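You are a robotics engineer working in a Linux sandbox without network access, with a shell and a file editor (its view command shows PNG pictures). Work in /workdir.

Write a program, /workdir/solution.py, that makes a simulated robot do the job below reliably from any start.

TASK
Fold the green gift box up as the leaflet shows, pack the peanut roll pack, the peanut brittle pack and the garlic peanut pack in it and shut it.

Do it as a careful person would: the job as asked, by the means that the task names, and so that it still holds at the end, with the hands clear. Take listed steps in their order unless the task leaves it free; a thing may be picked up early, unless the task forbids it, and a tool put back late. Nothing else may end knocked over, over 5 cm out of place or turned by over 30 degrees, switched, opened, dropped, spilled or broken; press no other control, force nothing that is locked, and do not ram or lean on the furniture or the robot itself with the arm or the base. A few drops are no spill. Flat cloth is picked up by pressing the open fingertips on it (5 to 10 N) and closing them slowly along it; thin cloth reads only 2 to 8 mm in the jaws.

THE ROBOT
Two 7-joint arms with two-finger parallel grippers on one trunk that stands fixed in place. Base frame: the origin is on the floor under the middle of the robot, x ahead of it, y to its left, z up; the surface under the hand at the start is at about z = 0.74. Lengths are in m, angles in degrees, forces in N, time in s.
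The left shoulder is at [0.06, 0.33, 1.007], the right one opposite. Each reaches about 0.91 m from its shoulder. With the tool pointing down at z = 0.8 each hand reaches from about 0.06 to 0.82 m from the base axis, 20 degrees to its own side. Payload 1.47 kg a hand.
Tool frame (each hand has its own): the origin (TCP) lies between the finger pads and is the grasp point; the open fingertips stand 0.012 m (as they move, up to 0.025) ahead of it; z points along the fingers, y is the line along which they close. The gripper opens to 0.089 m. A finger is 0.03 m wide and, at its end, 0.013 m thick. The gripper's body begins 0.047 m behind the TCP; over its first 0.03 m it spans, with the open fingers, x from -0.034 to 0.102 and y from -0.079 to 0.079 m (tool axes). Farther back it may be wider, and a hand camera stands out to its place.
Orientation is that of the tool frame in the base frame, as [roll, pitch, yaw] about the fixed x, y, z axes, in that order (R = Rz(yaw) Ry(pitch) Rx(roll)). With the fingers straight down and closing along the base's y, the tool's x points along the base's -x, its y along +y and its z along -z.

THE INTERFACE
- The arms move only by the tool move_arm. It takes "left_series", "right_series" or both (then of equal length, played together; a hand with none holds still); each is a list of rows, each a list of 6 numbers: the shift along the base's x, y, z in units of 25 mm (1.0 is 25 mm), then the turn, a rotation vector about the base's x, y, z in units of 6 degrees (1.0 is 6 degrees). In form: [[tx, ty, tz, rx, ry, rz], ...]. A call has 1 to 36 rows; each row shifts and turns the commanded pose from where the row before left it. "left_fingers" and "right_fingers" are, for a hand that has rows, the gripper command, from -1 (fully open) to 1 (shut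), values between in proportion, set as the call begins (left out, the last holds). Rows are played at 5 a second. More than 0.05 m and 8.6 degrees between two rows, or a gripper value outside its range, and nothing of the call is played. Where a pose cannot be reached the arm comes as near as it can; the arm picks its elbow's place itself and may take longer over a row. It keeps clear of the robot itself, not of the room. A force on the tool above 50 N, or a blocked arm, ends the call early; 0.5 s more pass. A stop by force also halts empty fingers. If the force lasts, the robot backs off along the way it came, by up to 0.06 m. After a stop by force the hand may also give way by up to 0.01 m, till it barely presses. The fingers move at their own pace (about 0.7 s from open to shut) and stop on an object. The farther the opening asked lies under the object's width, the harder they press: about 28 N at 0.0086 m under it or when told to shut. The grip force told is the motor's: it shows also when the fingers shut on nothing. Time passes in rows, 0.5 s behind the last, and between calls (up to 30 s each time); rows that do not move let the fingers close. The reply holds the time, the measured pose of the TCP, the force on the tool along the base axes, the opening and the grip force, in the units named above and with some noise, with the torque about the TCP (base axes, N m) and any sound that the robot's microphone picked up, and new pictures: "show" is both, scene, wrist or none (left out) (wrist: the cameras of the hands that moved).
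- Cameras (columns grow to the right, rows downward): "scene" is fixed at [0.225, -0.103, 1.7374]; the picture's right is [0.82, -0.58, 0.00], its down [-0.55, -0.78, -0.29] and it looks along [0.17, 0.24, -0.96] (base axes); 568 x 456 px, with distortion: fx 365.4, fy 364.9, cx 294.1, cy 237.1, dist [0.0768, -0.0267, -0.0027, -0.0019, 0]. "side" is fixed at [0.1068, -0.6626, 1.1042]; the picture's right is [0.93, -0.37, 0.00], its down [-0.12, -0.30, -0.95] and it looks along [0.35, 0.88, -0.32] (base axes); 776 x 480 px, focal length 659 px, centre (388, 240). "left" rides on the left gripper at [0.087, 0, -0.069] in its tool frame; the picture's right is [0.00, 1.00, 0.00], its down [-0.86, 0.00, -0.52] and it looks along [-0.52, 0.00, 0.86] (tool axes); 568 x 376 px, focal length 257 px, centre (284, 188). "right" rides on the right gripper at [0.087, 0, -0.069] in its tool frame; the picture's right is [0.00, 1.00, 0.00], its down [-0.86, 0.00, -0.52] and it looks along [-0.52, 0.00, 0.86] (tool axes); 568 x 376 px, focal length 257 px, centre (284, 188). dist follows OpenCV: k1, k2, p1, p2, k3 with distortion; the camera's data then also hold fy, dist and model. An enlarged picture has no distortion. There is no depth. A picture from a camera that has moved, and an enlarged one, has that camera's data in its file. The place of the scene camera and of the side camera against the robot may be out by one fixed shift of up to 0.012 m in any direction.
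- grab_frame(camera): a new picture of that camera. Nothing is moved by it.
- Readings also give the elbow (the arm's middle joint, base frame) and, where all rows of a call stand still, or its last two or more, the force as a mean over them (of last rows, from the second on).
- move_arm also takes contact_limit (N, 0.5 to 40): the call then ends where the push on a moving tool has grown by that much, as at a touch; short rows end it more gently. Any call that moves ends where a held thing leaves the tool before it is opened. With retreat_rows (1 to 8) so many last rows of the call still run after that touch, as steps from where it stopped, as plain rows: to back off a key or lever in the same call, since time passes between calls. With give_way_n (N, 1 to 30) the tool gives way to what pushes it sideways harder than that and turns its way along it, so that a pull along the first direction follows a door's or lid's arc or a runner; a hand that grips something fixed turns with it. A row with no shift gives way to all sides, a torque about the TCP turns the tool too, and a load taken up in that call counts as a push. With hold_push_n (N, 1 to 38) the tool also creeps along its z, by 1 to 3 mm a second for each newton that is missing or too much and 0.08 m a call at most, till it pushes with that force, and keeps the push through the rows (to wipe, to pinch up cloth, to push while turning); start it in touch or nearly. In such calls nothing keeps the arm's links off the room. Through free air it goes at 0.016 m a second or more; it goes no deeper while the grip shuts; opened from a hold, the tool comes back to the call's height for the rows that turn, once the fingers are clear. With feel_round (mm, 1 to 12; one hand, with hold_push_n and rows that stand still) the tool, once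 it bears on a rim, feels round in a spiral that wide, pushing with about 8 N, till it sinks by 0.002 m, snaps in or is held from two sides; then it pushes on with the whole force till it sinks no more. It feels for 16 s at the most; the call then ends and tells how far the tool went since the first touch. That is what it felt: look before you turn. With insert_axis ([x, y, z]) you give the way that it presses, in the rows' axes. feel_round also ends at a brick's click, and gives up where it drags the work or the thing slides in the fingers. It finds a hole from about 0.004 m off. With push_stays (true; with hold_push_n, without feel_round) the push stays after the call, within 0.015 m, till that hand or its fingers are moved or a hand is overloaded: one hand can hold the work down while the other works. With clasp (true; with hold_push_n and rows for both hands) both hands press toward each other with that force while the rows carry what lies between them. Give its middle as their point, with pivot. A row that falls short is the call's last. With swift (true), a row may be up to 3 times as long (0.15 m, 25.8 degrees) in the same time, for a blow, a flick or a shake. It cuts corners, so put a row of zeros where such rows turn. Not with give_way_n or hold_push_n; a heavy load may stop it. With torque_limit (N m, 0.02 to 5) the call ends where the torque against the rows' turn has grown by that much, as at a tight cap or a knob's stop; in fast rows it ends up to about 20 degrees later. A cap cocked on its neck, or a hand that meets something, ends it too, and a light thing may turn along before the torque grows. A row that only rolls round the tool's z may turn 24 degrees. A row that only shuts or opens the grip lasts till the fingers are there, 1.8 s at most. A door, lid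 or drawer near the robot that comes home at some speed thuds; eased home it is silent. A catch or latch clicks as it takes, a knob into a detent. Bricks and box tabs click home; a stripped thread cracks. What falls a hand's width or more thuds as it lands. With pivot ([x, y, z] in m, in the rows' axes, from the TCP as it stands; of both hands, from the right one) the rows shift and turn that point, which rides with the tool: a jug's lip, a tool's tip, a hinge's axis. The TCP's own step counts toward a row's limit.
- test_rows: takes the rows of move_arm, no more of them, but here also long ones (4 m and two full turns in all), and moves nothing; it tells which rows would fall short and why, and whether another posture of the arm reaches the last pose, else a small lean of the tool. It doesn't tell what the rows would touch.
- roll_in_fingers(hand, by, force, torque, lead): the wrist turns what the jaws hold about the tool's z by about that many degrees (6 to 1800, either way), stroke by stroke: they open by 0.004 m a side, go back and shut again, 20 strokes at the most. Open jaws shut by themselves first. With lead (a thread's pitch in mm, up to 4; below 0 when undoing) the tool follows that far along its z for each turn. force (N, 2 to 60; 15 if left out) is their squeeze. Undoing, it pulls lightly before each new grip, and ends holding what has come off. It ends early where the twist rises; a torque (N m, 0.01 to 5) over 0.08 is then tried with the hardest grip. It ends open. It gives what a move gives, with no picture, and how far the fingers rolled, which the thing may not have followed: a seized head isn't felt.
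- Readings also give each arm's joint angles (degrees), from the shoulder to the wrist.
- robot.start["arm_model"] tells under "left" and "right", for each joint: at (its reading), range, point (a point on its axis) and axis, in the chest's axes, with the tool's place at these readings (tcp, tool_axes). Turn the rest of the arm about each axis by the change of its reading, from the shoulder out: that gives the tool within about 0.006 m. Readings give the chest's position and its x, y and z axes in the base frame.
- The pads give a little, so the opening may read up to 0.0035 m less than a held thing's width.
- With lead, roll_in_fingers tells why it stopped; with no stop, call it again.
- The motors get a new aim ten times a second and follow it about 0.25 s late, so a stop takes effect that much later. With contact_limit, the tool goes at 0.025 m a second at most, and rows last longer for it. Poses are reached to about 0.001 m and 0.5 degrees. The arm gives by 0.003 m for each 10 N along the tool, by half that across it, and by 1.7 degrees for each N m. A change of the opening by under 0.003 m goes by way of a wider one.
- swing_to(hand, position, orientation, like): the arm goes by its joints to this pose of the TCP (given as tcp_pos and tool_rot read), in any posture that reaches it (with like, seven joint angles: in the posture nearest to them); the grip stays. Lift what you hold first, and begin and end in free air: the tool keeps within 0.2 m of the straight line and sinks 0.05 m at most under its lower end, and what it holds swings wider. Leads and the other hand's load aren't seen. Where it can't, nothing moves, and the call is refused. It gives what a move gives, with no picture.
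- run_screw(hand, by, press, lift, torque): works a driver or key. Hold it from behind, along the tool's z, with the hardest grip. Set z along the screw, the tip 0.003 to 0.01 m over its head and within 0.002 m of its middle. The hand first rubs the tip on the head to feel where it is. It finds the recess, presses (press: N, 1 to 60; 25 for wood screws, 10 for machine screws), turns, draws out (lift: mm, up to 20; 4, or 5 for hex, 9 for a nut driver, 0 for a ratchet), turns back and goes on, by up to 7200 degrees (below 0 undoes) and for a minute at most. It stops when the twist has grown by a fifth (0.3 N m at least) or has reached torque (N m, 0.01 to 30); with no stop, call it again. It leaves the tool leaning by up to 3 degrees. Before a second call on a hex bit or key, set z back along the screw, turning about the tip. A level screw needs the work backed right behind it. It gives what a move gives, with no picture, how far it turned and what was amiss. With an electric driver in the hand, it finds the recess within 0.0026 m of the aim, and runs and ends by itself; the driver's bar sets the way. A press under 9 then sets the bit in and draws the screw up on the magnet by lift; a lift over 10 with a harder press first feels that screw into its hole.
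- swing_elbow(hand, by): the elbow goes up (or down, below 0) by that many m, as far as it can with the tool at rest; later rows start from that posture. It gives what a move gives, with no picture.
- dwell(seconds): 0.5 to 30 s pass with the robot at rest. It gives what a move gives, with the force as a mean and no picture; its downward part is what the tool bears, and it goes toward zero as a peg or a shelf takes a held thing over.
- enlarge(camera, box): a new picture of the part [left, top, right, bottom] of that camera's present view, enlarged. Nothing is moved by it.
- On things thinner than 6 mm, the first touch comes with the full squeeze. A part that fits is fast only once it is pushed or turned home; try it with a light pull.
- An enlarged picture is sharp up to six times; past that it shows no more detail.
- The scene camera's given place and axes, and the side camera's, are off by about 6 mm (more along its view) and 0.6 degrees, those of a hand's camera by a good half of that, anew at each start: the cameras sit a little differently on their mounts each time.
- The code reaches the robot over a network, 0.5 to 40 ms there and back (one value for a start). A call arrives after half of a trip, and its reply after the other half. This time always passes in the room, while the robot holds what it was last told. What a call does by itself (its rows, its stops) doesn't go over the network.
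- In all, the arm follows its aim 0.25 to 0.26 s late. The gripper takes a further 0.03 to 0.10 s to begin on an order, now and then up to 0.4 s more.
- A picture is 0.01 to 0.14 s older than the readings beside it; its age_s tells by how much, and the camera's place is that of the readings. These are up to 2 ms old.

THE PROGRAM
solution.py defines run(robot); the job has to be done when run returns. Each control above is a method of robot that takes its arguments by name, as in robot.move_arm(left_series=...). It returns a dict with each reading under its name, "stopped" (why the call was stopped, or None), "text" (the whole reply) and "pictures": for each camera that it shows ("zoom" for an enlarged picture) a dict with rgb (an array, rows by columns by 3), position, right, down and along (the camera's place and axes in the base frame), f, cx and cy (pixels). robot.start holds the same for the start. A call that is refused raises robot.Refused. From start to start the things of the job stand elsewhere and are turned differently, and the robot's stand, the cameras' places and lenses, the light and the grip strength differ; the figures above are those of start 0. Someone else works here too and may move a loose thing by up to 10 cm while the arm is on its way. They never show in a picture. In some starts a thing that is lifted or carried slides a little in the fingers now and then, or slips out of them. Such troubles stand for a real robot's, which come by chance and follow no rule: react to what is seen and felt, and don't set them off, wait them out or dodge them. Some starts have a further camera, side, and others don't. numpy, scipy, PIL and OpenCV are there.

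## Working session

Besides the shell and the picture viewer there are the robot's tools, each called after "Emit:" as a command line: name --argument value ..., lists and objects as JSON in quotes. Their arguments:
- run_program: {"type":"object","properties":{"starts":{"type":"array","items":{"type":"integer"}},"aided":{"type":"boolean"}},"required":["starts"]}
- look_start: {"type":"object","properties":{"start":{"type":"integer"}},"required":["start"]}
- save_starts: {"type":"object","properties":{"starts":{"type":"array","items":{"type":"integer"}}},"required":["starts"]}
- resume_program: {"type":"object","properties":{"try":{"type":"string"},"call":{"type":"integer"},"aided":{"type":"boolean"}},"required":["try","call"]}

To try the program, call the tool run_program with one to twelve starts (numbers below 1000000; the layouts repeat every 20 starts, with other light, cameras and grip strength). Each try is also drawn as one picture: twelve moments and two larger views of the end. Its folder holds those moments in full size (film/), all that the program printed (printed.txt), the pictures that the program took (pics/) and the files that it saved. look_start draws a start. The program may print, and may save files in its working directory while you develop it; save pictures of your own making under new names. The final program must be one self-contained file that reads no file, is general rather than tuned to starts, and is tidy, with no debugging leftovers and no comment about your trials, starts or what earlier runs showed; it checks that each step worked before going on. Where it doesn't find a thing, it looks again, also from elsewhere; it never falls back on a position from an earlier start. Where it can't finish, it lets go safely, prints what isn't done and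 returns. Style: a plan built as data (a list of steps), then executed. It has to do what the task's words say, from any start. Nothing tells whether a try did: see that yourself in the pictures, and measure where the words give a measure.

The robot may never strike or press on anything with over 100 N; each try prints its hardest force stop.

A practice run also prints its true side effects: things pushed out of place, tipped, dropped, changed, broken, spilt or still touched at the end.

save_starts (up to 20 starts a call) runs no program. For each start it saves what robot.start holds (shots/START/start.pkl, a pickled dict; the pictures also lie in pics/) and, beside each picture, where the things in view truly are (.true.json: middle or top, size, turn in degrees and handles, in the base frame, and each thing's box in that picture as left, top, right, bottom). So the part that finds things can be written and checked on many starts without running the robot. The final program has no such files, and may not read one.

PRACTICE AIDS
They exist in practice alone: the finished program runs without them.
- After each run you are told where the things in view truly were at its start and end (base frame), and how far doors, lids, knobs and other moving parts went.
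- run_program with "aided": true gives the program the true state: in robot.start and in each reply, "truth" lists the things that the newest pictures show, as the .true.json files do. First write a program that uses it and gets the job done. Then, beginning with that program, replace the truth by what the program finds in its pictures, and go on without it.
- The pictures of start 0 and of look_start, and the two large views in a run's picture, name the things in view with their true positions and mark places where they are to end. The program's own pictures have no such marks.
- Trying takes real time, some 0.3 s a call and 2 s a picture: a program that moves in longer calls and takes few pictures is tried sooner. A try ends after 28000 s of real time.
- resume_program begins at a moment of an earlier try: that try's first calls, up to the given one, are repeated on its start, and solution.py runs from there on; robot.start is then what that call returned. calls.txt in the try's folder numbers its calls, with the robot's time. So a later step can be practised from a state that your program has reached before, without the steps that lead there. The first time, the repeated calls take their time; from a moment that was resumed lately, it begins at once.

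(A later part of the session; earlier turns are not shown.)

```bash
cd /workdir/dev/n; cat job.py; cat aid.py
```

```text
# ---------------------------------------------------------------- the job

SURVEY = [{'left': Pose((0.42, 0.32, 0.32), 195), 'right': Pose((0.42, -0.04, 0.32), 165)},
          {'left': Pose((0.47, 0.32, HIGH), 0), 'right': Pose((0.47, -0.04, HIGH), 0)}]
PACK_LOOKOUTS = [Pose((x, y, HIGH), az) for x, y, az in (
    (0.42, -0.22, 175), (0.55, -0.27, 180), (0.33, -0.3, 170), (0.42, -0.02, 150), (0.47, -0.2, 0))]

EARS = [3 + i for i, name in enumerate(HINGES) if name.endswith('ear')]


class Job:
    """What is known of the box and the table. A fold notes in `box` the angles that it should leave behind,
    and `look` puts those that the cameras show in their place."""

    def __init__(self, robot):
        self.rig = Rig(robot)
        self.box = dict.fromkeys(HINGES, 0.0)
        self.cameras = {hand: Camera() for hand in HANDS}
        self.seen = self.room = None
        self.stowed, self.parted = set(), False
        self.failed_carries, self.shunned, self.attempts = [], [], Counter()

    def locked(self, hand):
        return self.box[hand + ' top'] > 75 and self.box[hand + ' outer'] > 80

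    def view(self, hand):
        rig = self.rig
        return View(hand, rig.picture(hand), rig.tool(hand), rig.opening(hand), self.cameras[hand])

    def views_from(self, poses):
        self.rig.gather({hand: self.rig.local(pose) for hand, pose in poses.items()})
        return [self.view(hand) for hand in poses]

    def views_of_box(self):
        """Pictures from two opposite corners, so that every edge is seen from two sides."""
        middle = np.clip(self.rig.frame[:2], (0.42, -0.02), (0.53, 0.25))
        return self.views_from({hand: Pose((*middle + 0.15 * vec(cos(az), sin(az)), 0.31), az, 5 * vec(cos(az), sin(az)))
                                for hand, az in LOOK_FROM.items()})

    def note(self, state):
        self.seen = state
        self.rig.frame = (state[0], state[1], wrap(state[2] + 60) - 60)
        self.box.update(zip(HINGES, state[3:]))

    def survey(self):
        """Finds the flat blank, learns from it how the cameras sit, and maps the free part of the table."""
        flat, doubt = np.zeros(3 + len(HINGES)), np.r_[1, 1, 90, np.full(len(HINGES), 0.3)]
        for hand, pose in SURVEY[0].items():
            self.rig.swing(hand, pose)
        for _ in range(3):
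            views = [view for poses in SURVEY for view in self.views_from(poses)]
            state, _ = best_fit(views, likely_places(views, flat), flat, doubt)
            self.note(state)
            views += self.views_of_box()
            for _ in range(2):
                state, share = fine_fit(views, state, np.r_[state[:3], flat[3:]], doubt, calibrate=True)
            if share > 0.85:
                self.note(state)
                self.room = room_in(free_table(views, state))
                for hand, camera in self.cameras.items():
                    camera.balance([view for view in views if view.hand == hand])
                self.peek('survey', views, share)
                return
            self.cameras = {hand: Camera() for hand in HANDS}
        raise Halt('the flat box is nowhere to be seen')

    def doubt(self):
        """How far the box's place and each of its angles may be from what is expected."""
        doubt = {name: 1 if name.endswith('top') else 10 for name in HINGES}
        for hand in filter(self.locked, HANDS):
            doubt.update({name: 1 for name in HINGES if name.startswith(hand) and not name.endswith('wing')},
                         front=2, back=4)
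        return np.r_[0.01, 0.01, 5, list(doubt.values())]

    def look(self):
        expected, doubt = np.r_[self.rig.frame, list(self.box.values())], self.doubt()
        guesses = [expected, self.seen]
        views = self.views_of_box()
        state, share = best_fit(views, guesses, expected, doubt)
        self.peek('look', views, share, state, expected)
        for poses in SURVEY:
            if share > 0.6:
                break
            views += self.views_from(poses)
            places = [place for guess in guesses for place in likely_places(views, guess)[:2]]
            state, share = best_fit(views, [state] + places, expected, doubt)
            self.peek('again', views, share, state, expected)
        if share < 0.45:
            raise Halt('the box does not stand on the table in any shape that I know')
        if np.linalg.norm(state[:2] - expected[:2]) > 0.015:
            # Ears hardly show in the pictures, but one that jams pushes the box along.
            state[EARS] = np.minimum(state[EARS], self.seen[EARS])
        self.note(state)
        if self.locked('left') and self.box['lid'] < 20:
            self.stowed = packs_inside(views, self.rig.frame)

    def search_for(self, name):
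        for pose in PACK_LOOKOUTS:
            pack = find_pack(self.views_from({'right': pose})[0], name)
            if pack:
                return pack
        raise Halt(f'the {name} pack is nowhere to be seen')

    def carry_for(self, stage, gain):
        return best_carry(self.room, stage, self.rig.frame, self.box, gain, self.failed_carries, self.shunned)


def carry(job, stage, gain):
    edges, way = job.carry_for(stage, gain)
    job.failed_carries.append(edges)
    if edges is None:
        carry_by_wall(job.rig, job.box, way)
    else:
        carry_flat(job.rig, edges, way)
    job.failed_carries.pop()


# needs: steps that are seen to before each attempt; a step that is not `vital` may stay undone
Step = namedtuple('Step', 'name act done needs tries vital', defaults=((), 4, True))


def placing(stage, purpose, gain=3):
    return Step(f'move the box to a handy place for {purpose}', partial(carry, stage=stage, gain=gain),
                lambda job: job.carry_for(stage, gain) is None, vital=False)


def past(**angles):
    """A test whether any of the named hinges is folded past its angle."""
    return lambda job: any(job.box[name.replace('_', ' ')] > angle for name, angle in angles.items())


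def wall_steps():
    in_reach = placing(WALLS_STAGE, 'the long walls', 20)
    handle = Step('stand the tuck flap up', raise_tuck, past(tuck=40))
    return [placing(WALLS_STAGE, 'the long walls'),
            Step('raise the front wall', raise_front, past(front=70), [in_reach], 5),
            Step('raise the back wall', swing_back, past(back=35), [in_reach, handle]),
            Step('crease the back wall', press_back,
                 lambda job: job.attempts['crease the back wall'] and job.box['back'] > 66, [in_reach])]


def ear_step(hand):
    return Step(f'fold the {hand} ears in', partial(fold_ears, hand=hand),
                lambda job: min(job.box[f'{hand} front ear'], job.box[f'{hand} back ear']) >= EAR_IN,
                [placing(SIDES_STAGE, 'the sides', 20)])


def side_step(hand):
    handle = Step(f'stand the {hand} inner wall up', partial(lift_flap, hand=hand),
                  lambda job: sum(job.box[f'{hand} {part}'] for part in ('outer', 'top', 'inner')) > 36)
    return Step(f'raise the {hand} outer wall', partial(raise_side, hand=hand), past(**{f'{hand}_outer': 36}),
                [placing(SIDES_STAGE, 'the sides', 20), handle])


def roll_step(hand):
    return Step(f'roll the {hand} inner wall over till its tabs click', partial(roll_side, hand=hand),
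                lambda job: job.locked(hand), [placing(ROLL_STAGE[hand], f'the {hand} tabs')], 3)


def pack_step(name, *needs):
    return Step(f'put the {name} pack in the box', partial(stow_pack, name=name), lambda job: name in job.stowed,
                [placing(LID_STAGE, 'packing', 20), *needs])


def lid_steps():
    in_reach = placing(LID_STAGE, 'the lid', 20)
    wings = [Step(f'fold the {hand} lid wing', partial(fold_wing, hand=hand), past(**{f'{hand}_wing': 82}), [in_reach])
             for hand in ('right', 'left')]
    tuck = Step('fold the tuck flap', fold_tuck, past(tuck=52), [in_reach])
    return [*wings, tuck, Step('shut the lid', shut_lid, past(lid=70), [*wings, tuck, in_reach], 3),
            Step('press the lid home', press_lid, lambda job: job.box['back'] + job.box['lid'] > 177, (), 2, False)]


PLAN = [
    *wall_steps(),
    placing(SIDES_STAGE, 'the sides'),
    ear_step('left'), ear_step('right'),
    side_step('left'), side_step('right'),
    roll_step('right'), roll_step('left'),
    placing(LID_STAGE, 'packing'),
    pack_step('roll'), pack_step('brittle'),
    pack_step('garlic', Step('make room between the packs', part_packs, lambda job: job.parted, tries=2, vital=False)),
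    *lid_steps(),
]


def carry_out(job, step):
    """Tries a step till the cameras show it done."""
    while not step.done(job):
        if job.attempts[step.name] >= step.tries:
            if step.vital:
                raise Halt(f'I could not {step.name}')
            return
        for need in step.needs:
            carry_out(job, need)
        job.attempts[step.name] += 1
        job.peek('begin', step.name)
        try:
            step.act(job)
        except Halt as halt:
            print(f'Trying to {step.name}: {halt}.')
            if str(halt) == SHORT:
                job.shunned.append(job.rig.frame)
            job.peek('halt')
            job.rig.retrace()
        job.look()


def run(robot):
    job, left_to_do = Job(robot), list(PLAN)
    try:
        job.survey()
        while left_to_do:
            carry_out(job, left_to_do[0])
            left_to_do.pop(0)
            job.shunned.clear()
        print('The box is folded, packed and shut.')
    except Halt as halt:
        print(f'Stopped: {halt}. Not done: ' + '; '.join(step.name for step in left_to_do if step.vital) + '.')
        try:
            job.rig.grip(left=0.05, right=0.05)
            job.rig.withdraw(*HANDS, height=HIGH)
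        except Halt as halt:
            print(f'The hands could not be lifted clear: {halt}.')


# ---- development only: logging against the truth, which the job never sees
import os, pickle, time
START=int(os.getcwd().split('start')[-1]) if 'start' in os.getcwd() else 0
np.set_printoptions(precision=1,suppress=True,linewidth=200)
def tname(n):
    n=n.replace('green gift box ','')
    return {'front wall':'front','back wall':'back','tuck flap':'tuck'}.get(n,n.replace(' outer wall',' outer').replace(' inner wall',' inner').replace(' wall top',' top').replace('lid wing','wing').replace('lid ','') if n!='lid' else n)
def short(k): return ''.join(w[0] for w in k.split()).upper() if ' ' in k else k[0].upper()
class Counted:
    def __init__(s,r): s._r=r; s.n=0; s.start=r.start; s.Refused=r.Refused; s.T={}; s.tn=0; s.t0=time.time()
    def __getattr__(s,k):
        f=getattr(s._r,k)
        def call(**kw):
            s.n+=1; r=f(**kw)
            for t in r.get('truth') or []: s.T[tname(t['name'])]=dict(t,n=s.n)
            if k in('move_arm','swing_to'):
                s.tn=s.n
                extra=[l for l in r['text'].split('\n') if not l.startswith(('clock','left_','right_','chest','left joints','right joints','truth')) and 'as much as was asked' not in l and 'stops so far' not in l and 'force on the tool changed' not in l and 'mean' not in l]
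                if extra: LOG('   !!',s.n,' | '.join(extra)[:200])
            return r
        return call
    def fresh(s): return {k:t for k,t in s.T.items() if t['n']>s.tn}
def LOG(*a): print(*a,file=open('log.txt','a'))
def zoom(job,P,half,cam='scene'):
    R=job.rig.robot; c=job.cams[cam]; d=np.array(P)-c['position']; z=d@c['along']
    u=c['cx']+c['f']*(d@c['right'])/z; v=c['cy']+c['f']*(d@c['down'])/z; k=c['f']*half/z; H,W=c['rgb'].shape[:2]
    return R.enlarge(camera=cam,box=[int(max(0,u-k*W/H)),int(max(0,v-k)),int(min(W,u+k*W/H)),int(min(H,v+k))])['pictures']['zoom']
def SAY(*a): pass
PEEK=('halt',); SYNC=False; FIRST=None; STATE=None; LAST=None
_view=Job.view
def view(job,hand):
    rig=job.rig; p=rig.picture(hand); v=View(hand,p,rig.tool(hand),rig.opening(hand),job.cameras[hand]); v.raw=(hand,p,rig.tool(hand),rig.opening(hand)); job.lastview=v
    return v
Job.view=view
_find=find_pack
def find_pack(v,name):
    p=_find(v,name); R=JOB.rig.robot; keep(JOB,'pack_'+name,[v]); t=[t for k,t in R.fresh().items() if name in k and k.endswith('pack')]
    LOG('   pack',R.n,name,None if p is None else '%s %.0f m%.2f h%.2f'%(p.foot[:2]*1000,p.yaw,p.match,p.size[2]),t and (t[0]['centre'],t[0]['yaw'],t[0]['tilt'])); return p
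def keep(job,tag,views,**more):
    R=job.rig.robot
    pickle.dump(dict(raw=[v.raw for v in views],truth=R.fresh(),older=dict(R.T),errors={h:c.error for h,c in job.cameras.items()},gains={h:c.gains for h,c in job.cameras.items()},seen=job.seen,box=dict(job.box),**more),open('k%03d_%s.pk2'%(R.n,tag),'wb'))
def state_line(s): return ' '.join('%s%.0f'%(short(h),a) for h,a in zip(HINGES,s[3:]) if abs(a)>4 and not (h[-3:] in('ear','top','ner','ter') and a>84))
def peek(job,tag,*a):
    rig=job.rig; R=rig.robot
    if tag=='begin':
        job.stepname=a[0]; LOG('#',R.n,a[0],'t=%.0f real=%.0f'%(rig.reply['clock'],time.time()-R.t0))
        pickle.dump({k:getattr(job,k) for k in ('box','seen','room','stowed','parted')}|dict(cameras={h:c.__dict__ for h,c in job.cameras.items()},frame=rig.frame,room=tuple(job.room)),open('j%03d.pk'%R.n,'wb'))
        if LAST and LAST in a[0]: raise SystemExit
    elif tag=='survey':
        keep(job,tag,a[0],room=tuple(job.room)); t=R.T.get('green gift box'); s=job.seen
        LOG('survey q%.2f'%a[1],np.round(s[:3]*(1000,1000,1)),t and ((s[:2]-t['centre'][:2])*1000,round(wrap(s[2]-t['yaw']),1)))
    elif tag in('look','again'):
        views,share,s,exp=a; T=R.fresh(); name=''.join(w[:5] for w in job.stepname.replace('the ','').split()[:3]); keep(job,name+('' if tag=='look' else '_again'),views,expected=exp,doubt=job.doubt(),state=s)
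        t=T.get('green gift box'); d=about_z(-exp[2])[:2,:2]@(s[:2]-exp[:2])*1000; err=''
        if t: err=' E%s %.0f%s'%(about_z(-s[2])[:2,:2]@(s[:2]-t['centre'][:2])*1000,wrap(2*(s[2]-t['yaw']))/2,' TILT %d'%t['tilt'] if t['tilt'] else '')
        bad=' '.join('%s=%.0f'%(short(h),T[h]['now']) for h,x in zip(HINGES,s[3:]) if h in T and abs(T[h]['now']-x)>(6 if h[-3:] in('ear','top','ner') else 3))
        packs=[(k.split()[-2][0],np.round(about_z(-s[2])@(vec(*t['centre'])-vec(s[0],s[1],TABLE))*1000).astype(int).tolist(),round(wrap(t['yaw']-s[2])%180),t['tilt']) for k,t in T.items() if k.endswith('pack') and np.hypot(t['centre'][0]-s[0],t['centre'][1]-s[1])<.1]
        LOG(' >',R.n,tag,'q%.2f'%share,np.round(s[:3]*(1000,1000,1)),'moved',d,'%.0f'%wrap(s[2]-exp[2]),state_line(s),'|',err,bad,packs or '')
    else:
        LOG('   .',R.n,tag,*(np.round(rig.force(h)).astype(int) for h in HANDS),*(np.round(rig.measured(h)*1000).astype(int) for h in HANDS),*('%.1f'%(1000*rig.opening(h)) for h in HANDS),*([np.round(rig.reply[h+'_joint angles']) for h in HANDS] if tag=='halt' else []))
        if tag in('lifted','above') and 'packs' in PEEK:
            keep(job,tag,[job.view('right')]); tool=rig.tool('right')
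            LOG('     held',[(k.split()[-2],tool[1].T@(vec(*t['centre'])-tool[0])*1000,t['tilt']) for k,t in R.fresh().items() if k.endswith('pack') and np.linalg.norm(vec(*t['centre'])-tool[0])<.05])
        elif tag.startswith(PEEK):
            f=rig.frame
            for cam in job.cams: cv2.imwrite('%s%03d_%s.jpg'%('p' if cam=='scene' else 's',R.n,tag.replace(' ','_')),zoom(job,(f[0]+.02,f[1],TABLE+.07),.17,cam)['rgb'][...,::-1])
            LOG('   =',R.n,' '.join('%s=%.0f'%(short(k),t['now']) for k,t in R.fresh().items() if abs(t.get('now',0))>2.5 and not (k[-3:] in('ear','ner','ter') and 88<t['now']<91)),*[(about_z(-f[2])[:2,:2]@(vec(*t['centre'][:2])-f[:2])*1000,round(wrap(2*(t['yaw']-f[2]))/2)) for k,t in R.fresh().items() if k=='green gift box'])
Job.peek=peek
_init=Job.__init__; _survey=Job.survey; _run=run; _gather=Rig.gather
def init(job,robot):
    global JOB; JOB=job; _init(job,robot); job.stepname='resume'
    job.cams={c:p for c,p in (robot.start.get('pictures') or {}).items() if c in('scene','side')}
def survey(job):
    if STATE is None: return _survey(job)
    job.cams={'scene':job.rig.robot.grab_frame(camera='scene')['pictures']['scene']}
    try: job.cams['side']=job.rig.robot.grab_frame(camera='side')['pictures']['side']
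    except Exception: pass
    d=pickle.load(open(STATE,'rb')); job.rig.frame=d.pop('frame'); [job.cameras[h].__dict__.update(c) for h,c in d.pop('cameras').items()]; job.__dict__.update(d); job.room=Room(*job.room)
def gather(rig,poses):
    _gather(rig,poses)
    for hand,P in poses.items() if SYNC else ():
        point,az,lean,tip=rig._in_base(hand,P); axes=attitude(az,lean)
        rig.call('swing_to',hand=hand,position=(point-axes@tip).tolist(),like=rig.reply[hand+'_joint angles'],orientation=Rotation.from_matrix(axes).as_euler('xyz',degrees=True).tolist()); rig.take_measured(hand)
Job.__init__=init; Job.survey=survey; Rig.gather=gather
def run(robot):
    if FIRST: PLAN[:]=PLAN[[FIRST in s.name for s in PLAN].index(True):]
    try: _run(Counted(robot))
    except SystemExit: pass
    R=JOB.rig.robot; print('END',R.n,'t=%.0f real=%.0f'%(JOB.rig.reply['clock'],time.time()-R.t0))
```

```bash
cd /workdir/dev/n; sed -n 1,300p folds.py
```

```text
# ---------------------------------------------------------------- holding

INNER_CORNER = (0.015, 0.013, 0.02)
EAR_IN = 60
LOOK_FROM = {'left': 60, 'right': -150}


def aside(rig, hand):
    """Where a hand waits while the other one works over the box."""
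    return rig.local(Pose(vec(rig.frame[0] - 0.03, rig.frame[1] - 0.29 * SIGN[hand], HIGH), LOOK_FROM[hand]))


def press_down(rig, hand, pose, opening, beside=None, beside_opening=0):
    """Sets the open fingertips on the card and presses it to the table."""
    rig.hover({hand: pose, **(beside or {})}, {hand: opening, **dict.fromkeys(beside or {}, beside_opening)})
    rig.move({hand: shifted(pose, 0, 0, -0.0045)}, step=0.004, rest=2)
    if not 4 < rig.force(hand)[2] < 30:
        raise Halt('the holding hand does not bear on the card')


def on_floor(hand, x=0.042, lean=20):
    return sided(hand, (x, 0.002, 0), 180, (lean, 0), (-0.015, 0, reach_of_tips(0.05)))


def hold_flap(rig, beside):
    press_down(rig, 'right', Pose((0.203, 0, 0), 0, (15, 0), (0.015, 0, reach_of_tips(0.07))), 0.07, beside)


def let_up(rig, hand):
    rig.move({hand: shifted(rig.present(hand), 0, 0, 0.012)}, step=0.004, trim=True)
    rig.withdraw(hand)


class Edge(namedtuple('Edge', 'hand crease out length room camera', defaults=(0.012, 180))):
    """An edge of the flat card: `length` from its crease in the direction `out`; a finger lands `room` outside it."""

    def pose(self, r, z, lean=-2):
        out = vec(cos(self.out), sin(self.out))
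        return Pose((*(self.crease + r * out), z), self.out + self.camera, lean * out,
                    (-0.015 * cos(self.camera), 0, TIP[2]))

    def inside(self, depth, z=-0.001):
        return self.pose(self.length - depth, z)


FRONT_EDGE = Edge('right', (0.028, -0.0535), -90, 0.0565)
FRONT_FOOT = Edge('right', (0.028, -0.0535), -90, 0.0008, 0.028)
TUCK_EDGE = Edge('left', (0.028, 0.215), 90, 0.0515)
SIDE_FOOT = Edge('left', (-0.0933, 0), 180, 0.0008, 0.095, 0)
FLAP_EDGE = {hand: Edge(hand, (s * 0.155, 0), 90 - s * 90, 0.056) for hand, s in SIGN.items()}
CLASPS = [(TUCK_EDGE, FRONT_EDGE), tuple(FLAP_EDGE.values())] + [
    tuple(Edge(hand, (s * 0.091, y), 90 - s * 90, 0.0495) for hand, s in SIGN.items()) for y in (0.076, -0.076)]


def clasp(rig, edges, force):
    """Sets a fingertip on the table at each of two opposite edges and squeezes the card between them.

    Returns how deep the fingers are sent and the height at which each of them bears on the table.
    """
    rig.hover({e.hand: e.inside(-e.room, 0) for e in edges}, {e.hand: 0 for e in edges}, over=0.008)
    floor = {e.hand: -0.001 for e in edges}
    for _ in range(6):
        rig.move({e.hand: e.inside(-e.room, floor[e.hand]) for e in edges}, step=0.003, rest=3)
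        loose = [hand for hand in floor if rig.force(hand)[2] < 1.0]
        if not loose:
            break
        floor.update({hand: floor[hand] - 0.001 for hand in loose})
    if loose or max(rig.force(hand)[2] for hand in floor) > 14:
        raise Halt('a finger does not stand on the bare table')
    if any(e.room > 0.02 for e in edges):
        rig.move({e.hand: [e.pose(e.length + 0.003 + k * (e.room - 0.003), floor[e.hand] + 0.002, lean)
                           if e.room > 0.02 else e.inside(0, floor[e.hand]) for k, lean in ((0.9, 6), (0.4, 6), (0, 0))]
                  for e in edges}, step=0.005)
    depth = 0.0003 * force
    for _ in range(4):
        rig.move({e.hand: e.inside(depth, floor[e.hand]) for e in edges}, step=0.003, rest=3)
        felt = np.mean([rig.force(e.hand)[:2] @ vec(cos(e.out), sin(e.out)) for e in edges])
        if felt > force - 1.2:
            return depth, floor
        depth += min(0.003, (force - felt) * 0.00045)
    raise Halt('the card is not between the fingers')


def carry_flat(rig, edges, way):
    depth, floor = clasp(rig, edges, 9)
    rig.move({e.hand: sliding(rig.frame, way, e.inside(depth, floor[e.hand])) for e in edges}, step=0.012, spin=4)
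    rig.frame = way[-1]
    rig.move({e.hand: [e.inside(-0.002, floor[e.hand]), e.inside(-0.008, 0.003)] for e in edges}, step=0.004)


def front_pinch(box):
    angle, height = box['front'], 0.036 if box['left top'] > 60 else 0.026
    return Pose((0.03, -0.0535 - height * cos(angle), 0.001 + height * sin(angle)), 180 + np.radians(90 - angle) * 10,
                (20, angle - 90))


def carry_by_wall(rig, box, way):
    pose = front_pinch(box)
    above = backed(pose, 0.05)
    rig.hover({'right': above, 'left': aside(rig, 'left')}, {'right': 0.04}, over=0)
    rig.move({'right': pose}, step=0.01)
    rig.grip(right=0)
    rig.move({'right': sliding(rig.frame, way, pose)}, step=0.012, spin=4)
    rig.frame = way[-1]
    rig.grip(right=0.03)
    rig.move({'right': above}, step=0.012)


def sliding(frame, way, pose):
    """The poses, all given in `frame`, that a hand goes through as the box slides with it along the way."""
    path = []
    for x, y, yaw in way:
        shift, axes = about_z(-frame[2]) @ vec(x - frame[0], y - frame[1], 0), about_z(yaw - frame[2])
        path.append(Pose(shift + axes @ np.asarray(pose.point, float), pose.az + yaw - frame[2],
                         axes[:2, :2] @ np.asarray(pose.lean, float), pose.tip))
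    return path


# ---------------------------------------------------------------- folding

def lift_edge(rig, edge, stop):
    """Bends a flat panel up: friction takes its edge along while the card is squeezed against the other hand."""
    depth, floor = clasp(rig, (edge, stop), 14)

    def arc(angles, radius):
        return [edge.pose(radius * cos(a), radius * sin(a) + floor[edge.hand]) for a in angles]

    SAY(rig, 'clasp', edge.hand, depth, floor)
    rig.move({edge.hand: arc((5, 10, 20, 30), edge.length - depth)}, step=0.006)
    SAY(rig, 'arc30', edge.hand)
    rig.move({edge.hand: arc((40, 50, 60), edge.length - min(depth, 0.0045)),
              stop.hand: stop.inside(depth / 2, floor[stop.hand])}, step=0.004)
    SAY(rig, 'arc60', edge.hand)
    rig.move({edge.hand: arc([58], edge.length + 0.004) + arc([48], edge.length + 0.018),
              stop.hand: stop.inside(0, floor[stop.hand])}, step=0.005)


def push_over(rig, edge, top):
    """Pushes a panel that already stands off the table on to the angle `top`, so that it stays up."""
    length, low = edge.length, edge.length - 0.014
    rig.move({edge.hand: [edge.pose(length + 0.018, 0.045, 0), edge.pose(length + 0.018, 0.011, 6)]}, step=0.015)
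    path = [edge.pose(length * cos(a), min(length * sin(a) - 0.013, low), 6) for a in (30, 45, 60, 75)]
    path += [edge.pose(low * cos(a) + 0.001 * sin(a), low * sin(a) - 0.001 * cos(a), 0)
             for a in (90, 105, 120, 135, 147, 158) if a <= top]
    rig.move({edge.hand: path}, step=0.006)
    rig.move({edge.hand: path[-2:3:-1] + [edge.pose(0.036, 0.042, 0)]}, step=0.01)


def fold_up(rig, edge, stop, angle, top):
    if angle < 15:
        lift_edge(rig, edge, stop)
    else:
        rig.hover({edge.hand: edge.pose(edge.length + 0.018, 0.045, 0), stop.hand: stop.inside(-stop.room, 0)},
                  dict.fromkeys(HANDS, 0), over=0.002)
        rig.move({stop.hand: stop.inside(0)}, step=0.004)
    if top:
        push_over(rig, edge, top)
    rig.move({edge.hand: shifted(rig.present(edge.hand), 0.01 * cos(edge.out), 0.01 * sin(edge.out), 0.01),
              stop.hand: stop.inside(-stop.room, 0.003)}, step=0.008)


def raise_front(job):
    fold_up(job.rig, FRONT_EDGE, TUCK_EDGE, job.box['front'], 158)
    job.box['front'] = 76


def raise_tuck(job):
    """Stands the tuck flap up as a handle for the lid and the back wall."""
    fold_up(job.rig, TUCK_EDGE, FRONT_FOOT, job.box['tuck'], 120)
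    job.box['tuck'] = 58


def swing_back(job):
    rig, start = job.rig, job.box['back']

    def handle(angle):
        return Pose((-0.045, 0.0535 + 0.162 * cos(angle), 0.001 + 0.162 * sin(angle)), 0,
                    (0, -max(0, angle - 117)), (0, 0, 0.0364))

    rig.hover({'left': handle(start), 'right': aside(rig, 'right')}, {'left': FULL_OPENING}, over=0.04)
    rig.move({'left': handle(start)}, step=0.015)
    rig.grip(left=0)
    hold_flap(rig, None)
    job.peek('swing')
    rig.move({'left': [handle(a) for a in (10, 20, 30, 45, 60, 75, 90, 105, 117, 130) if a > start]}, step=0.012)
    job.peek('swing')
    rig.move({'left': [handle(a) for a in (117, 105, 90, 75)]}, step=0.015)
    rig.grip(left=0.07)
    rig.withdraw('left', height=0.25)
    let_up(rig, 'right')
    job.box.update(back=60, tuck=7)


def press_back(job):
    """Takes the back wall far past upright from behind, so that it stays up."""
    rig, start = job.rig, job.box['back'] - 8

    def behind(radius, angle):
        return touching((-0.04, 0.0535 + radius * cos(angle), 0.001 + radius * sin(angle)),
                        (0, sin(angle), -cos(angle)), 90, (-12, 0))

    first = shifted(behind(0.19, start), 0, 0.025, 0)
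    hold_flap(rig, {'left': at_height(first, 0.25)})
    high = [behind(0.19, a) for a in (45, 65, 80, 95, 110, 122) if a > start] + [behind(0.14, 125), behind(0.09, 128)]
    rig.move({'left': [first] + high + [behind(0.047, 130)]}, step=0.015)
    rig.move({'left': [behind(0.047, a) for a in (140, 150, 158)]}, step=0.005)
    rig.move({'left': [behind(0.047, 145), behind(0.047, 130)] + high[:-7:-1] + [behind(0.19, 66),
                      at_height(behind(0.19, 64), 0.25)]}, step=0.02)
    let_up(rig, 'right')
    job.box['back'] = 76


def ear_pose(hand, end, wall, angle):
    """The finger against the ear of the back (end = 1) or front (end = -1) wall."""
    s = SIGN[hand]
    along, inward = vec(0, end * cos(wall), sin(wall)), vec(0, -end * sin(wall), cos(wall))
    point = vec(s * 0.091, end * 0.0535, 0) + 0.008 * along + 0.037 * (cos(angle) * vec(s, 0, 0) + sin(angle) * inward)
    az, lean = (-90, (30, -4)) if hand == 'right' else (90, (-30, -12))
    if end > 0:
        az, lean = -90 - 25 * s, (s * 45, np.interp(angle, [30, 100, 130], [15, 0, -10]))
    point[2] = 0.002 + 0.002 * sin(angle) - np.min(TIP_CORNERS @ attitude(az, lean)[2])
    return touching(point, sin(angle) * vec(s, 0, 0) - cos(angle) * inward, az, lean)


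def fold_ears(job, hand):
    rig, s = job.rig, SIGN[hand]
    press_down(rig, OTHER[hand], on_floor(OTHER[hand]), 0.05, {hand: sided(hand, (0.2, 0.03, 0.13), -115, (30, 0))})
    for end, wall in ((1, 'back'), (-1, 'front')):
        name = f'{hand} {wall} ear'
        if job.box[name] >= EAR_IN:
            continue
        pose = partial(ear_pose, hand, end, job.box[wall] + 4)
        outside = shifted(pose(0), s * 0.006, end * 0.022, 0.002)
        turned = [Pose((-0.19, -0.06, 0.11), az, (-20, -5)) for az in (-65, 90) if outside.az == 90]
        rig.move({hand: turned + [backed(outside, 0.085), backed(outside, 0.03)]}, trim=True)
        rig.move({hand: [outside] + [pose(a) for a in (0, 15, 30, 45, 60, 80, 100, 115, 130, 140, 150)]}, step=0.01)
        rig.move({hand: [pose(a) for a in (135, 120, 100, 80, 60)] + [backed(pose(60), 0.09)]}, step=0.015)
        job.box[name] = 75
        job.peek('ear')
    let_up(rig, OTHER[hand])


def lift_flap(job, hand):
    """Stands the inner wall of a side up as a handle for the outer wall."""
    stop = SIDE_FOOT if hand == 'right' and job.box['left outer'] > 20 else FLAP_EDGE[OTHER[hand]]
    fold_up(job.rig, FLAP_EDGE[hand], stop, job.box[hand + ' inner'], 105)
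    job.box[hand + ' inner'] = 50


def on_inner_wall(hand, angle, out=0.0):
    """The jaws on the upright inner wall, while the outer wall stands at that angle."""
    return sided(hand, (0.0933 + 0.0618 * cos(angle) + out, -0.018, 0.029 + 0.0618 * sin(angle)), 90)


def raise_side(job, hand):
    """Takes the inner wall in the jaws and draws the outer wall upright by it."""
    rig, box, holder = job.rig, job.box, OTHER[hand]
    start = box[hand + ' outer']
    around = on_inner_wall(hand, start, 0.028 * cos(start + box[hand + ' top'] + box[hand + ' inner']))
    floor = on_floor(holder, 0.03, 12) if box[holder + ' outer'] > 20 else on_floor(holder)
    press_down(rig, holder, floor, 0.05, {hand: shifted(around, 0, 0, 0.035)}, 0.07)
    rig.move({hand: around}, step=0.012)
    rig.move({hand: on_inner_wall(hand, start)}, step=0.006, grip={hand: 0.02})
    rig.grip(**{hand: 0})
    job.peek('handle')
    rig.move({hand: [on_inner_wall(hand, a) for a in range(15, 91, 15) if a > start]}, step=0.008)
    job.peek('stood')
    rig.move({hand: [on_inner_wall(hand, a) for a in (75, 60, 48)]}, step=0.012)
    rig.grip(**{hand: 0.05})
    rig.move({hand: shifted(on_inner_wall(hand, 48), 0, 0, 0.045)}, step=0.015)
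    let_up(rig, holder)
    box.update({hand + ' outer': 46, hand + ' inner': 35})


def side_pose(hand, angle, radius, lean):
    return sided(hand, (0.0933 + radius * cos(angle), -0.015, 0.001 + radius * sin(angle)), -90, (lean, -8), INNER_CORNER)


def standing_up(hand):
    """Under the outer wall and up with it; the hand leans far enough for the inner wall to pass its body."""
    return [side_pose(hand, angle, radius, 42) for angle, radius in
            ((15, 0.095), (30, 0.05), (45, 0.046), (60, 0.046), (75, 0.047), (89, 0.048))]


def on_ears(opening, x, z):
    return Pose((x, 0, z), 180, (0, 0), between_tips(opening))


def press_tabs(job, hand):
    """Presses on the wall's top with the palm, while the fingers keep the inner wall over the slots."""
    rig, heard = job.rig, job.rig.clicks

    def astride(z, y=0.028):
        return sided(hand, (0.0912, y, z), -90, (0, -40))

    for attempt, y in enumerate((0.028, 0.028, 0.018)):
        height = 0.011
        if attempt:
            rig.move({hand: astride(0.022, y)}, step=0.002, grip={hand: 0.008})
            rig.grip(**{hand: 0})
```

```bash
cd /workdir/dev/n; sed -n 301,576p folds.py; cat shape.py
```

```text
            job.peek('roll squeezed')
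            rig.grip(**{hand: 0.0044})
        rig.move({hand: astride(height, y)}, step=0.002)
        rig.grip(**{hand: 0.0044})
        while rig.clicks < heard + 2 and height > -0.012:
            spare = 44 - np.linalg.norm(rig.force(hand))
            job.peek('press')
            if spare < 2:
                break
            height -= min(0.008, spare * 0.0003)
            rig.move({hand: astride(height, y)}, step=0.002, rest=2)
        job.peek('pressed' if rig.clicks >= heard + 2 else 'roll stuck')
        rig.move({hand: astride(0.024, y)}, step=0.004, trim=True)
        if rig.clicks >= heard + 2:
            break
    return rig.clicks > heard


def roll_side(job, hand):
    """Stands the outer wall up, rolls the inner wall over the ears and presses its tabs home with the palm."""
    rig, s = job.rig, SIGN[hand]
    ready = standing_up(hand)[0]
    if hand == 'right':
        rig.hover({'left': on_ears(FULL_OPENING, -0.098, 0.058), hand: ready}, {'left': FULL_OPENING, hand: 0})
        rig.move({'left': on_ears(FULL_OPENING, -0.098, 0.0545)}, step=0.003, rest=2)
        if rig.force('left')[2] < 3:
            raise Halt('the fingers do not bear on the ears')
    else:
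        wall = Pose((0.091, -0.012, 0.03), -90, (0, -12))
        rig.hover({'right': wall, hand: ready}, {'right': 0.035, hand: 0}, over=0.04)
        rig.move({'right': wall}, step=0.012)
        rig.grip(right=0.002)
    rig.move({hand: standing_up(hand)}, step=0.008)
    job.peek('stood')
    if hand == 'right':
        # The fingers on the far ears drag them inward, and with them the front and back wall upright.
        rig.move({'left': on_ears(FULL_OPENING, -0.092, 0.0545)}, step=0.003)
        for opening, z in ((0.081, 0.0535), (0.073, 0.052), (0.064, 0.0505), (0.055, 0.0495)):
            rig.move({'left': on_ears(opening, -0.092, z)}, grip={'left': opening})
    job.peek('upright')
    rig.move({hand: [side_pose(hand, 85, 0.055, 40), side_pose(hand, 87, 0.078, 25), side_pose(hand, 102, 0.084, 10)]}, step=0.006)
    job.peek('atop')
    inner_tip = (0, 0.0265, reach_of_tips(0.045))
    rig.move({hand: [sided(hand, (x, y, z), -90, lean, inner_tip) for x, y, z, lean in (
        (0.068, 0, 0.08, (5, -8)), (0.06, 0.01, 0.074, (5, -20)), (0.055, 0.025, 0.068, (3, -32)),
        (0.052, 0.028, 0.052, (0, -40)), (0.05, 0.028, 0.038, (0, -40)), (0.049, 0.028, 0.03, (0, -40)))]},
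        step=0.005, spin=4, grip={hand: 0.045})
    job.peek('over')
    for opening in (0.03, 0.02, 0.0075):
        rig.move({hand: sided(hand, (0.095, 0.028, 0.028), -90, (0, -40), (0, -opening / 2, reach_of_tips(opening)))},
                 step=0.003, grip={hand: opening}, rest=1)
    job.peek('pinched')
    clicked = press_tabs(job, hand)
    rig.grip(**{hand: 0.025})
    rig.move({hand: sided(hand, (0.091, -0.01, 0.085), -90, (0, -35))}, step=0.012)
    if hand == 'right':
        let_up(rig, 'left')
    else:
        rig.grip(right=0.03)
        rig.withdraw('right')
    if clicked:
        job.box.update({'front': 87, 'back': 86, hand + ' outer': 90, hand + ' top': 87, hand + ' inner': 93,
                        hand + ' front ear': 89, hand + ' back ear': 89})
    else:
        job.box.update({hand + ' outer': 55, hand + ' top': 45, hand + ' inner': 60})


# ---------------------------------------------------------------- packing

PACK_LEAN = 8
GRIP_ABOVE_FOOT = 0.007
SEATS = {'roll': -0.044, 'brittle': 0.044, 'garlic': 0.0}


def grip_on(size, foot, az):
    return Pose((foot[0], foot[1], foot[2] + GRIP_ABOVE_FOOT), az, (PACK_LEAN * cos(az), PACK_LEAN * sin(az)),
                between_tips(size[1]))


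def check_held(rig, name, size):
    if not size[1] - 0.006 < rig.opening('right') < size[1] + 0.006:
        raise Halt(f'the {name} pack is not between the fingers')


def pick_pack(job, name):
    """Looks at the pack again from just above it, till it is still where it was last seen, and takes it."""
    rig, pack = job.rig, job.search_for(name)
    for _ in range(4):
        pose = min((grip_on(pack.size, pack.foot, pack.yaw + k) for k in (0, 180)),
                   key=lambda pose: strain('right', pose, np.array([WORLD]))[0])
        rig.hover({'right': rig.local(pose)}, {'right': pack.size[1] + 0.02}, over=0.06)
        before, pack = pack, find_pack(job.view('right'), name) or job.search_for(name)
        if np.linalg.norm(pack.foot - before.foot) < 0.008 and abs(wrap(2 * (pack.yaw - before.yaw))) < 20:
            break
    else:
        raise Halt(f'the {name} pack does not stay in its place')
    pose = rig.local(grip_on(pack.size, pack.foot, pose.az + wrap(2 * (pack.yaw - pose.az)) / 2))
    rig.move({'right': shifted(pose, 0, 0, 0.04)}, step=0.01)
    if rig.move({'right': pose}, step=0.005, contact_limit=5):
        raise Halt(f'the fingers do not pass round the {name} pack')
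    rig.grip(right=pack.size[1] - 0.01)
    check_held(rig, name, pack.size)
    rig.move({'right': [shifted(pose, 0, 0, 0.02), at_height(pose, 0.1)]}, step=0.015, rest=2)
    job.peek('lifted')
    return pack.size


def stow_pack(job, name):
    rig, x = job.rig, SEATS[name]
    rig.move({'left': aside(rig, 'left')})
    size = pick_pack(job, name)
    # Beside a side wall the hand leans away from it, so that its knuckles pass over the wall.
    seat = grip_on(size, (x, 0.003, CARD + 0.07 * abs(x)), -90)._replace(lean=(-200 * x, -PACK_LEAN))
    try:
        for pose in (shifted(seat, 0.11 - x, -0.04, 0.09), shifted(seat, 0, -0.012, 0.085), shifted(seat, 0, 0, 0.068)):
            check_held(rig, name, size)
            rig.move({'right': pose}, step=0.025, spin=6, trim=True)
        job.peek('above')
        check_held(rig, name, size)
    except Halt:
        if rig.opening('right') < size[1] - 0.006:
            rig.trail.clear()
        raise
    if not rig.move({'right': shifted(seat, 0, 0, 0.008)}, step=0.005, contact_limit=4):
        rig.move({'right': shifted(seat, 0, 0, -0.001)}, step=0.002, contact_limit=3)
    job.peek('seated')
    if rig.measured('right')[2] > seat.point[2] + 0.03:
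        raise Halt(f'the {name} pack does not go down into the box')
    rig.grip(right=size[1] + 0.006)
    rig.trail.clear()
    rig.move({'right': backed(rig.present('right'), 0.075)}, step=0.01)


def part_packs(job):
    """Opens the fingers between the two outer packs, to make room for the third."""
    rig = job.rig
    between = Pose((0, 0.003, 0.008), -90, (0, -PACK_LEAN))
    rig.hover({'right': backed(between, 0.06), 'left': aside(rig, 'left')}, {'right': 0}, over=0)
    if rig.move({'right': between}, step=0.005, contact_limit=4):
        raise Halt('the fingers do not pass between the packs')
    for opening in (0.02, 0.035, 0.049):
        rig.grip(right=opening)
    rig.move({'right': backed(between, 0.075)}, step=0.012, grip={'right': 0.04})
    job.parted = True


# ---------------------------------------------------------------- shutting

LID_LENGTH, TUCK_LENGTH = 0.1046, 0.0515


def lid_crease(box):
    return vec(0, 0.0535 + 0.057 * cos(box['back']), 0.001 + 0.057 * sin(box['back']))


def fold_wing(job, hand):
    """One hand holds the lid upright from above; the other keeps a wing far past square till its crease has set."""
    rig, s, holder = job.rig, SIGN[hand], OTHER[hand]
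    crease = lid_crease(job.box)

    def wing(angle):
        point = crease + vec(s * (0.085 + 0.037 * cos(angle)), -0.037 * sin(angle), 0.06)
        return touching(point, (s * sin(angle), cos(angle), 0), -90,
                        (s * 45, np.interp(angle, [20, 100, 150], [15, -10, -30])))

    grip = sided(holder, crease + vec(0.03, 0, 0.088), 180, (20, 0))
    start = max(0, job.box[hand + ' wing'] - 25)
    ready = shifted(wing(start), s * 0.06, 0.03, 0.01)
    rig.hover({holder: shifted(grip, 0, 0.012, 0.065), hand: ready}, {holder: 0.08, hand: 0}, height=0.25, over=0.005)
    rig.move({holder: shifted(grip, 0, 0.006, 0.005)}, step=0.012)
    rig.move({holder: grip}, step=0.004, grip={holder: 0.03})
    rig.grip(**{holder: 0})
    rig.move({hand: [shifted(wing(start), s * 0.01, 0.02, 0)] + [wing(a) for a in (0, 20, 40, 60, 80, 100, 115, 130, 140, 150) if a >= start]},
             step=0.008)
    rig.call('dwell', seconds=np.interp(start, [0, 50], [14, 7]))
    job.peek('wing')
    rig.move({hand: [wing(a) for a in (135, 120, 100, 80, 60)] + [shifted(wing(60), s * 0.06, -0.01, 0.03)]}, step=0.015)
    rig.grip(**{holder: 0.05})
    rig.withdraw(holder, height=0.25)
    job.box[hand + ' wing'] = 87


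def on_tuck(box, lean, tilt, r=0.022):
    """The jaws on the tuck flap, while the lid is tilted back by `tilt`."""
    crease = lid_crease(box) + vec(-0.04, LID_LENGTH * sin(tilt), LID_LENGTH * cos(tilt))
    return Pose(crease + r * vec(0, -sin(lean), cos(lean)), 180, (0, -lean))


RIGHT_WALL = Pose((0.091, -0.02, 0.034), -90, (0, -20))


def fold_tuck(job):
    """Takes the flap in the jaws and turns it past square, partly by tilting the lid back."""
    rig, box = job.rig, job.box
    tilt = 90 - box['back'] - box['lid']
    lean = max(0, box['tuck'] - tilt)
    pose = partial(on_tuck, box)
    rig.hover({'left': pose(lean, tilt, 0.075), 'right': backed(RIGHT_WALL, 0.05)}, {'left': 0.06, 'right': 0.035},
              height=0.26, over=0.005)
    rig.move({'left': pose(lean, tilt), 'right': RIGHT_WALL}, step=0.012)
    rig.grip(left=0, right=0.002)
    rig.move({'left': [pose(lean + k * (72 - lean), tilt + k * (62 - tilt)) for k in np.linspace(0.2, 1, 5)]},
             step=0.01, spin=5, exact=False)
    # A push along the tilted lid sets the back wall upright.
    rig.move({'left': on_tuck({'back': 93}, 68, 62)}, step=0.003, exact=False)
    job.peek('tuck turned')
    box['back'] = 90
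    rig.move({'left': [pose(52, 40), pose(46, 22)]}, step=0.012, spin=5)
    rig.grip(left=0.04, right=0.03)
    rig.move({'left': pose(46, 22, 0.085), 'right': backed(RIGHT_WALL, 0.05)}, step=0.015)
    box.update(tuck=68, lid=-20)


def behind_lid(crease, angle, radius, opening, lean=0):
    """The rear fingertip's inner edge on the outside of the lid, which stands at that angle to the table."""
    point = crease + vec(-0.02, 0.001 * sin(angle) - radius * cos(angle), 0.001 * cos(angle) + radius * sin(angle))
    return Pose(point, 180, (0, -lean), (0, opening / 2, reach_of_tips(opening)))


def on_flap(crease, angle, fold, opening):
    """The front fingertip on the tuck flap, which is folded by `fold` on a lid that stands at `angle`."""
    top = crease + vec(-0.02, -LID_LENGTH * cos(angle), LID_LENGTH * sin(angle))
    point = top + vec(0, -0.034 * cos(angle - fold), 0.034 * sin(angle - fold) + 0.008 * max(sin(angle - fold), 0))
    return Pose(point, 180, (0, 0), (0, -opening / 2, reach_of_tips(opening)))


def shut_lid(job):
    """The jaws straddle the lid's top edge: one finger drives the lid while the other keeps the flap folded in."""
    rig, box = job.rig, job.box
    start, fold, crease = 180 - box['back'] - box['lid'], box['tuck'], lid_crease({'back': 90})

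    def astride(angle, lean, fold):
        return behind_lid(crease, angle, LID_LENGTH - 0.04 * sin(fold - angle - lean) / sin(fold), 0.04, lean)

    # Lid and flap give way together, so the finger on the flap has to go forward as it goes down.
    catch = [on_flap(lid_crease(box) * (1 - k) + crease * k, start + k * (76 - start), fold + k * (102 - fold), 0.044)
             for k in np.linspace(0, 1, 5)]
    rig.hover({'left': shifted(catch[0], 0, 0.004, 0.02), 'right': backed(RIGHT_WALL, 0.05)},
              {'left': 0.044, 'right': 0.035}, height=0.24, over=0.005)
    rig.move({'right': RIGHT_WALL}, step=0.012)
    rig.grip(right=0.002)
    rig.move({'left': catch[:3]}, step=0.006)
    job.peek('lid caught')
    rig.move({'left': catch[3:]}, step=0.006)
    rig.move({'left': astride(76, 2, 110)}, step=0.005, grip={'left': 0.04})
    job.peek('lid held')
    rig.grip(right=0.03)
    rig.move({'right': [backed(RIGHT_WALL, 0.05), shifted(backed(RIGHT_WALL, 0.07), 0.1, 0, 0.05)]}, step=0.02)
    for part in (((68, 6, 113), (57, 12, 116), (45, 20, 120)), ((35, 25, 121), (28, 25, 120)), ((21, 22, 114),)):
        if rig.move({'left': [astride(*way) for way in part]}, step=0.005, spin=4, contact_limit=6):
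            raise Halt('a wing or the flap does not go into the box')
        job.peek('lid')
    for opening, lean in ((0.05, 12), (0.062, 6), (0.074, 3)):
        rig.move({'left': behind_lid(crease, 19, 0.066, opening, lean)}, step=0.004, grip={'left': opening})
    press_home(job, behind_lid(crease, 0, 0.07, 0.074))


def press_home(job, pose):
    """Presses the lid down to its stop and holds it there till its crease has set."""
    rig = job.rig
    if not rig.move({'left': shifted(pose, 0, 0, -0.009)}, step=0.003, contact_limit=5):
        raise Halt('the lid meets no stop')
    job.peek('lid home')
    if rig.measured('left', pose.tip)[2] > pose.point[2] + 0.006:
        raise Halt('the lid stops too high')
    rig.call('dwell', seconds=30)
    rig.move({'left': shifted(rig.present('left'), 0, 0, 0.04)}, step=0.004)
    job.peek('lid let go')
    job.box.update({'lid': 89, 'tuck': 88, 'left wing': 88, 'right wing': 88})


def press_lid(job):
    pose = Pose((0, -0.03, 0.0585), 180)
    job.rig.hover({'left': pose, 'right': aside(job.rig, 'right')}, {'left': 0}, over=0.035)
    job.rig.move({'left': shifted(pose, 0, 0, 0.008)}, step=0.005, contact_limit=6)
    press_home(job, pose)
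# ---------------------------------------------------------------- the box's shape

CARD = 0.0015
PACK_SIZE = (0.084, 0.04, 0.02)


def symmetric(right_half):
    return right_half + [(-x, y) for x, y in right_half[::-1]]


def side_panels(hand):
    s = SIGN[hand]
    ear = [(91, 55.5), (137, 55.5), (140.1, 59.5), (140.1, 92.8), (115, 106.7), (91, 109)]
    panels = {
        'front ear': ('front', 91, [(x, -y) for x, y in ear]),
        'back ear': ('back', 91, ear),
        'outer': ('floor', 93.3, [(93.3, -53.5), (150.3, -53.5), (150.3, 53.5), (93.3, 53.5)]),
        'top': (f'{hand} outer', 150.3, [(150.3, -52), (155.1, -52), (155.1, 52), (150.3, 52)]),
        'inner': (f'{hand} top', 155.1, [(155.1, -50.8), (210.8, -48), (210.8, 48), (155.1, 50.8)]),
        'wing': ('lid', 85, [(85, 112), (97, 116), (108, 123.5), (120, 136), (134, 156), (134, 192.7), (85, 210.4)])}
    return {f'{hand} {name}': (parent, (s * crease, 0), [(s * x, y) for x, y in outline])
            for name, (parent, crease, outline) in panels.items()}


# name: (the panel that it hangs on, the crease's nearest point to the origin, outline), in mm on the flat blank
PANELS = {
    'floor': (None, None, symmetric([(93.3, -53.5), (93.3, 53.5)])),
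    'front': ('floor', (0, -53.5), symmetric([(0, -98.5), (7, -101.5), (12, -110), (91, -110), (91, -53.5)])),
    'back': ('floor', (0, 53.5), symmetric([(91, 53.5), (91, 110.4)])),
    'lid': ('back', (0, 110.4), symmetric([(85, 110.4), (85, 215)])),
    'tuck': ('lid', (0, 215), symmetric([(80.6, 215), (80.6, 246), (75, 260), (61, 266.5)])),
    **side_panels('left'), **side_panels('right')}
HINGES = list(PANELS)[1:]
OUTLINES = [np.array([(x / 1000, y / 1000, CARD / 2) for x, y in outline]) for _, _, outline in PANELS.values()]


def turning(axis, point, angles):
    """The 4 x 4 matrices of turns about an axis through a point."""
    twist = np.zeros((4, 4))
    twist[:3] = np.c_[np.cross(np.eye(3), axis), np.cross(point, axis)]
    angles = np.asarray(angles)[..., None, None]
    return np.eye(4) + sin(angles) * twist + (1 - cos(angles)) * (twist @ twist)


def panel_poses(states):
    """Where each panel is in the base frame, for states given as x, y, yaw and the angles of the hinges."""
    poses = {'floor': turning((0, 0, 1), (0, 0, 0), states[..., 2])}
    poses['floor'][..., :2, 3], poses['floor'][..., 2, 3] = states[..., :2], TABLE
    for i, name in enumerate(HINGES):
        parent, (x, y), _ = PANELS[name]
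        poses[name] = poses[parent] @ turning(np.sign([y, -x, 0]), (x / 1000, y / 1000, CARD / 2), states[..., 3 + i])
    return np.stack(list(poses.values()), axis=-3)


class Marks:
    """Points on the card, each with the number of its panel."""

    def __init__(self, by_panel):
        self.panel = np.concatenate([np.full(len(points), i) for i, points in enumerate(by_panel)])
        self.points = np.concatenate(by_panel)
        self.breaks = np.cumsum([len(points) for points in by_panel])[:-1]

    def at(self, states, which=slice(None)):
        poses = panel_poses(states)[..., self.panel[which], :3, :]
        return np.einsum('...nij,nj->...ni', poses[..., :3], self.points[which]) + poses[..., 3]


def along_outline(outline, phase):
    points = []
    for start, end in zip(outline, np.roll(outline, -1, axis=0)):
        count = int(np.linalg.norm(end - start) / 0.005)
        points += [start + (k + phase) / count * (end - start) for k in range(count)]
    return np.array(points)


CORNERS = Marks(OUTLINES)
INSIDE = Marks([0.2 * outline.mean(axis=0) + 0.8 * outline for outline in OUTLINES])
RIM, RIM_AHEAD = (Marks([along_outline(outline, phase) for outline in OUTLINES]) for phase in (0.5, 0.6))
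```

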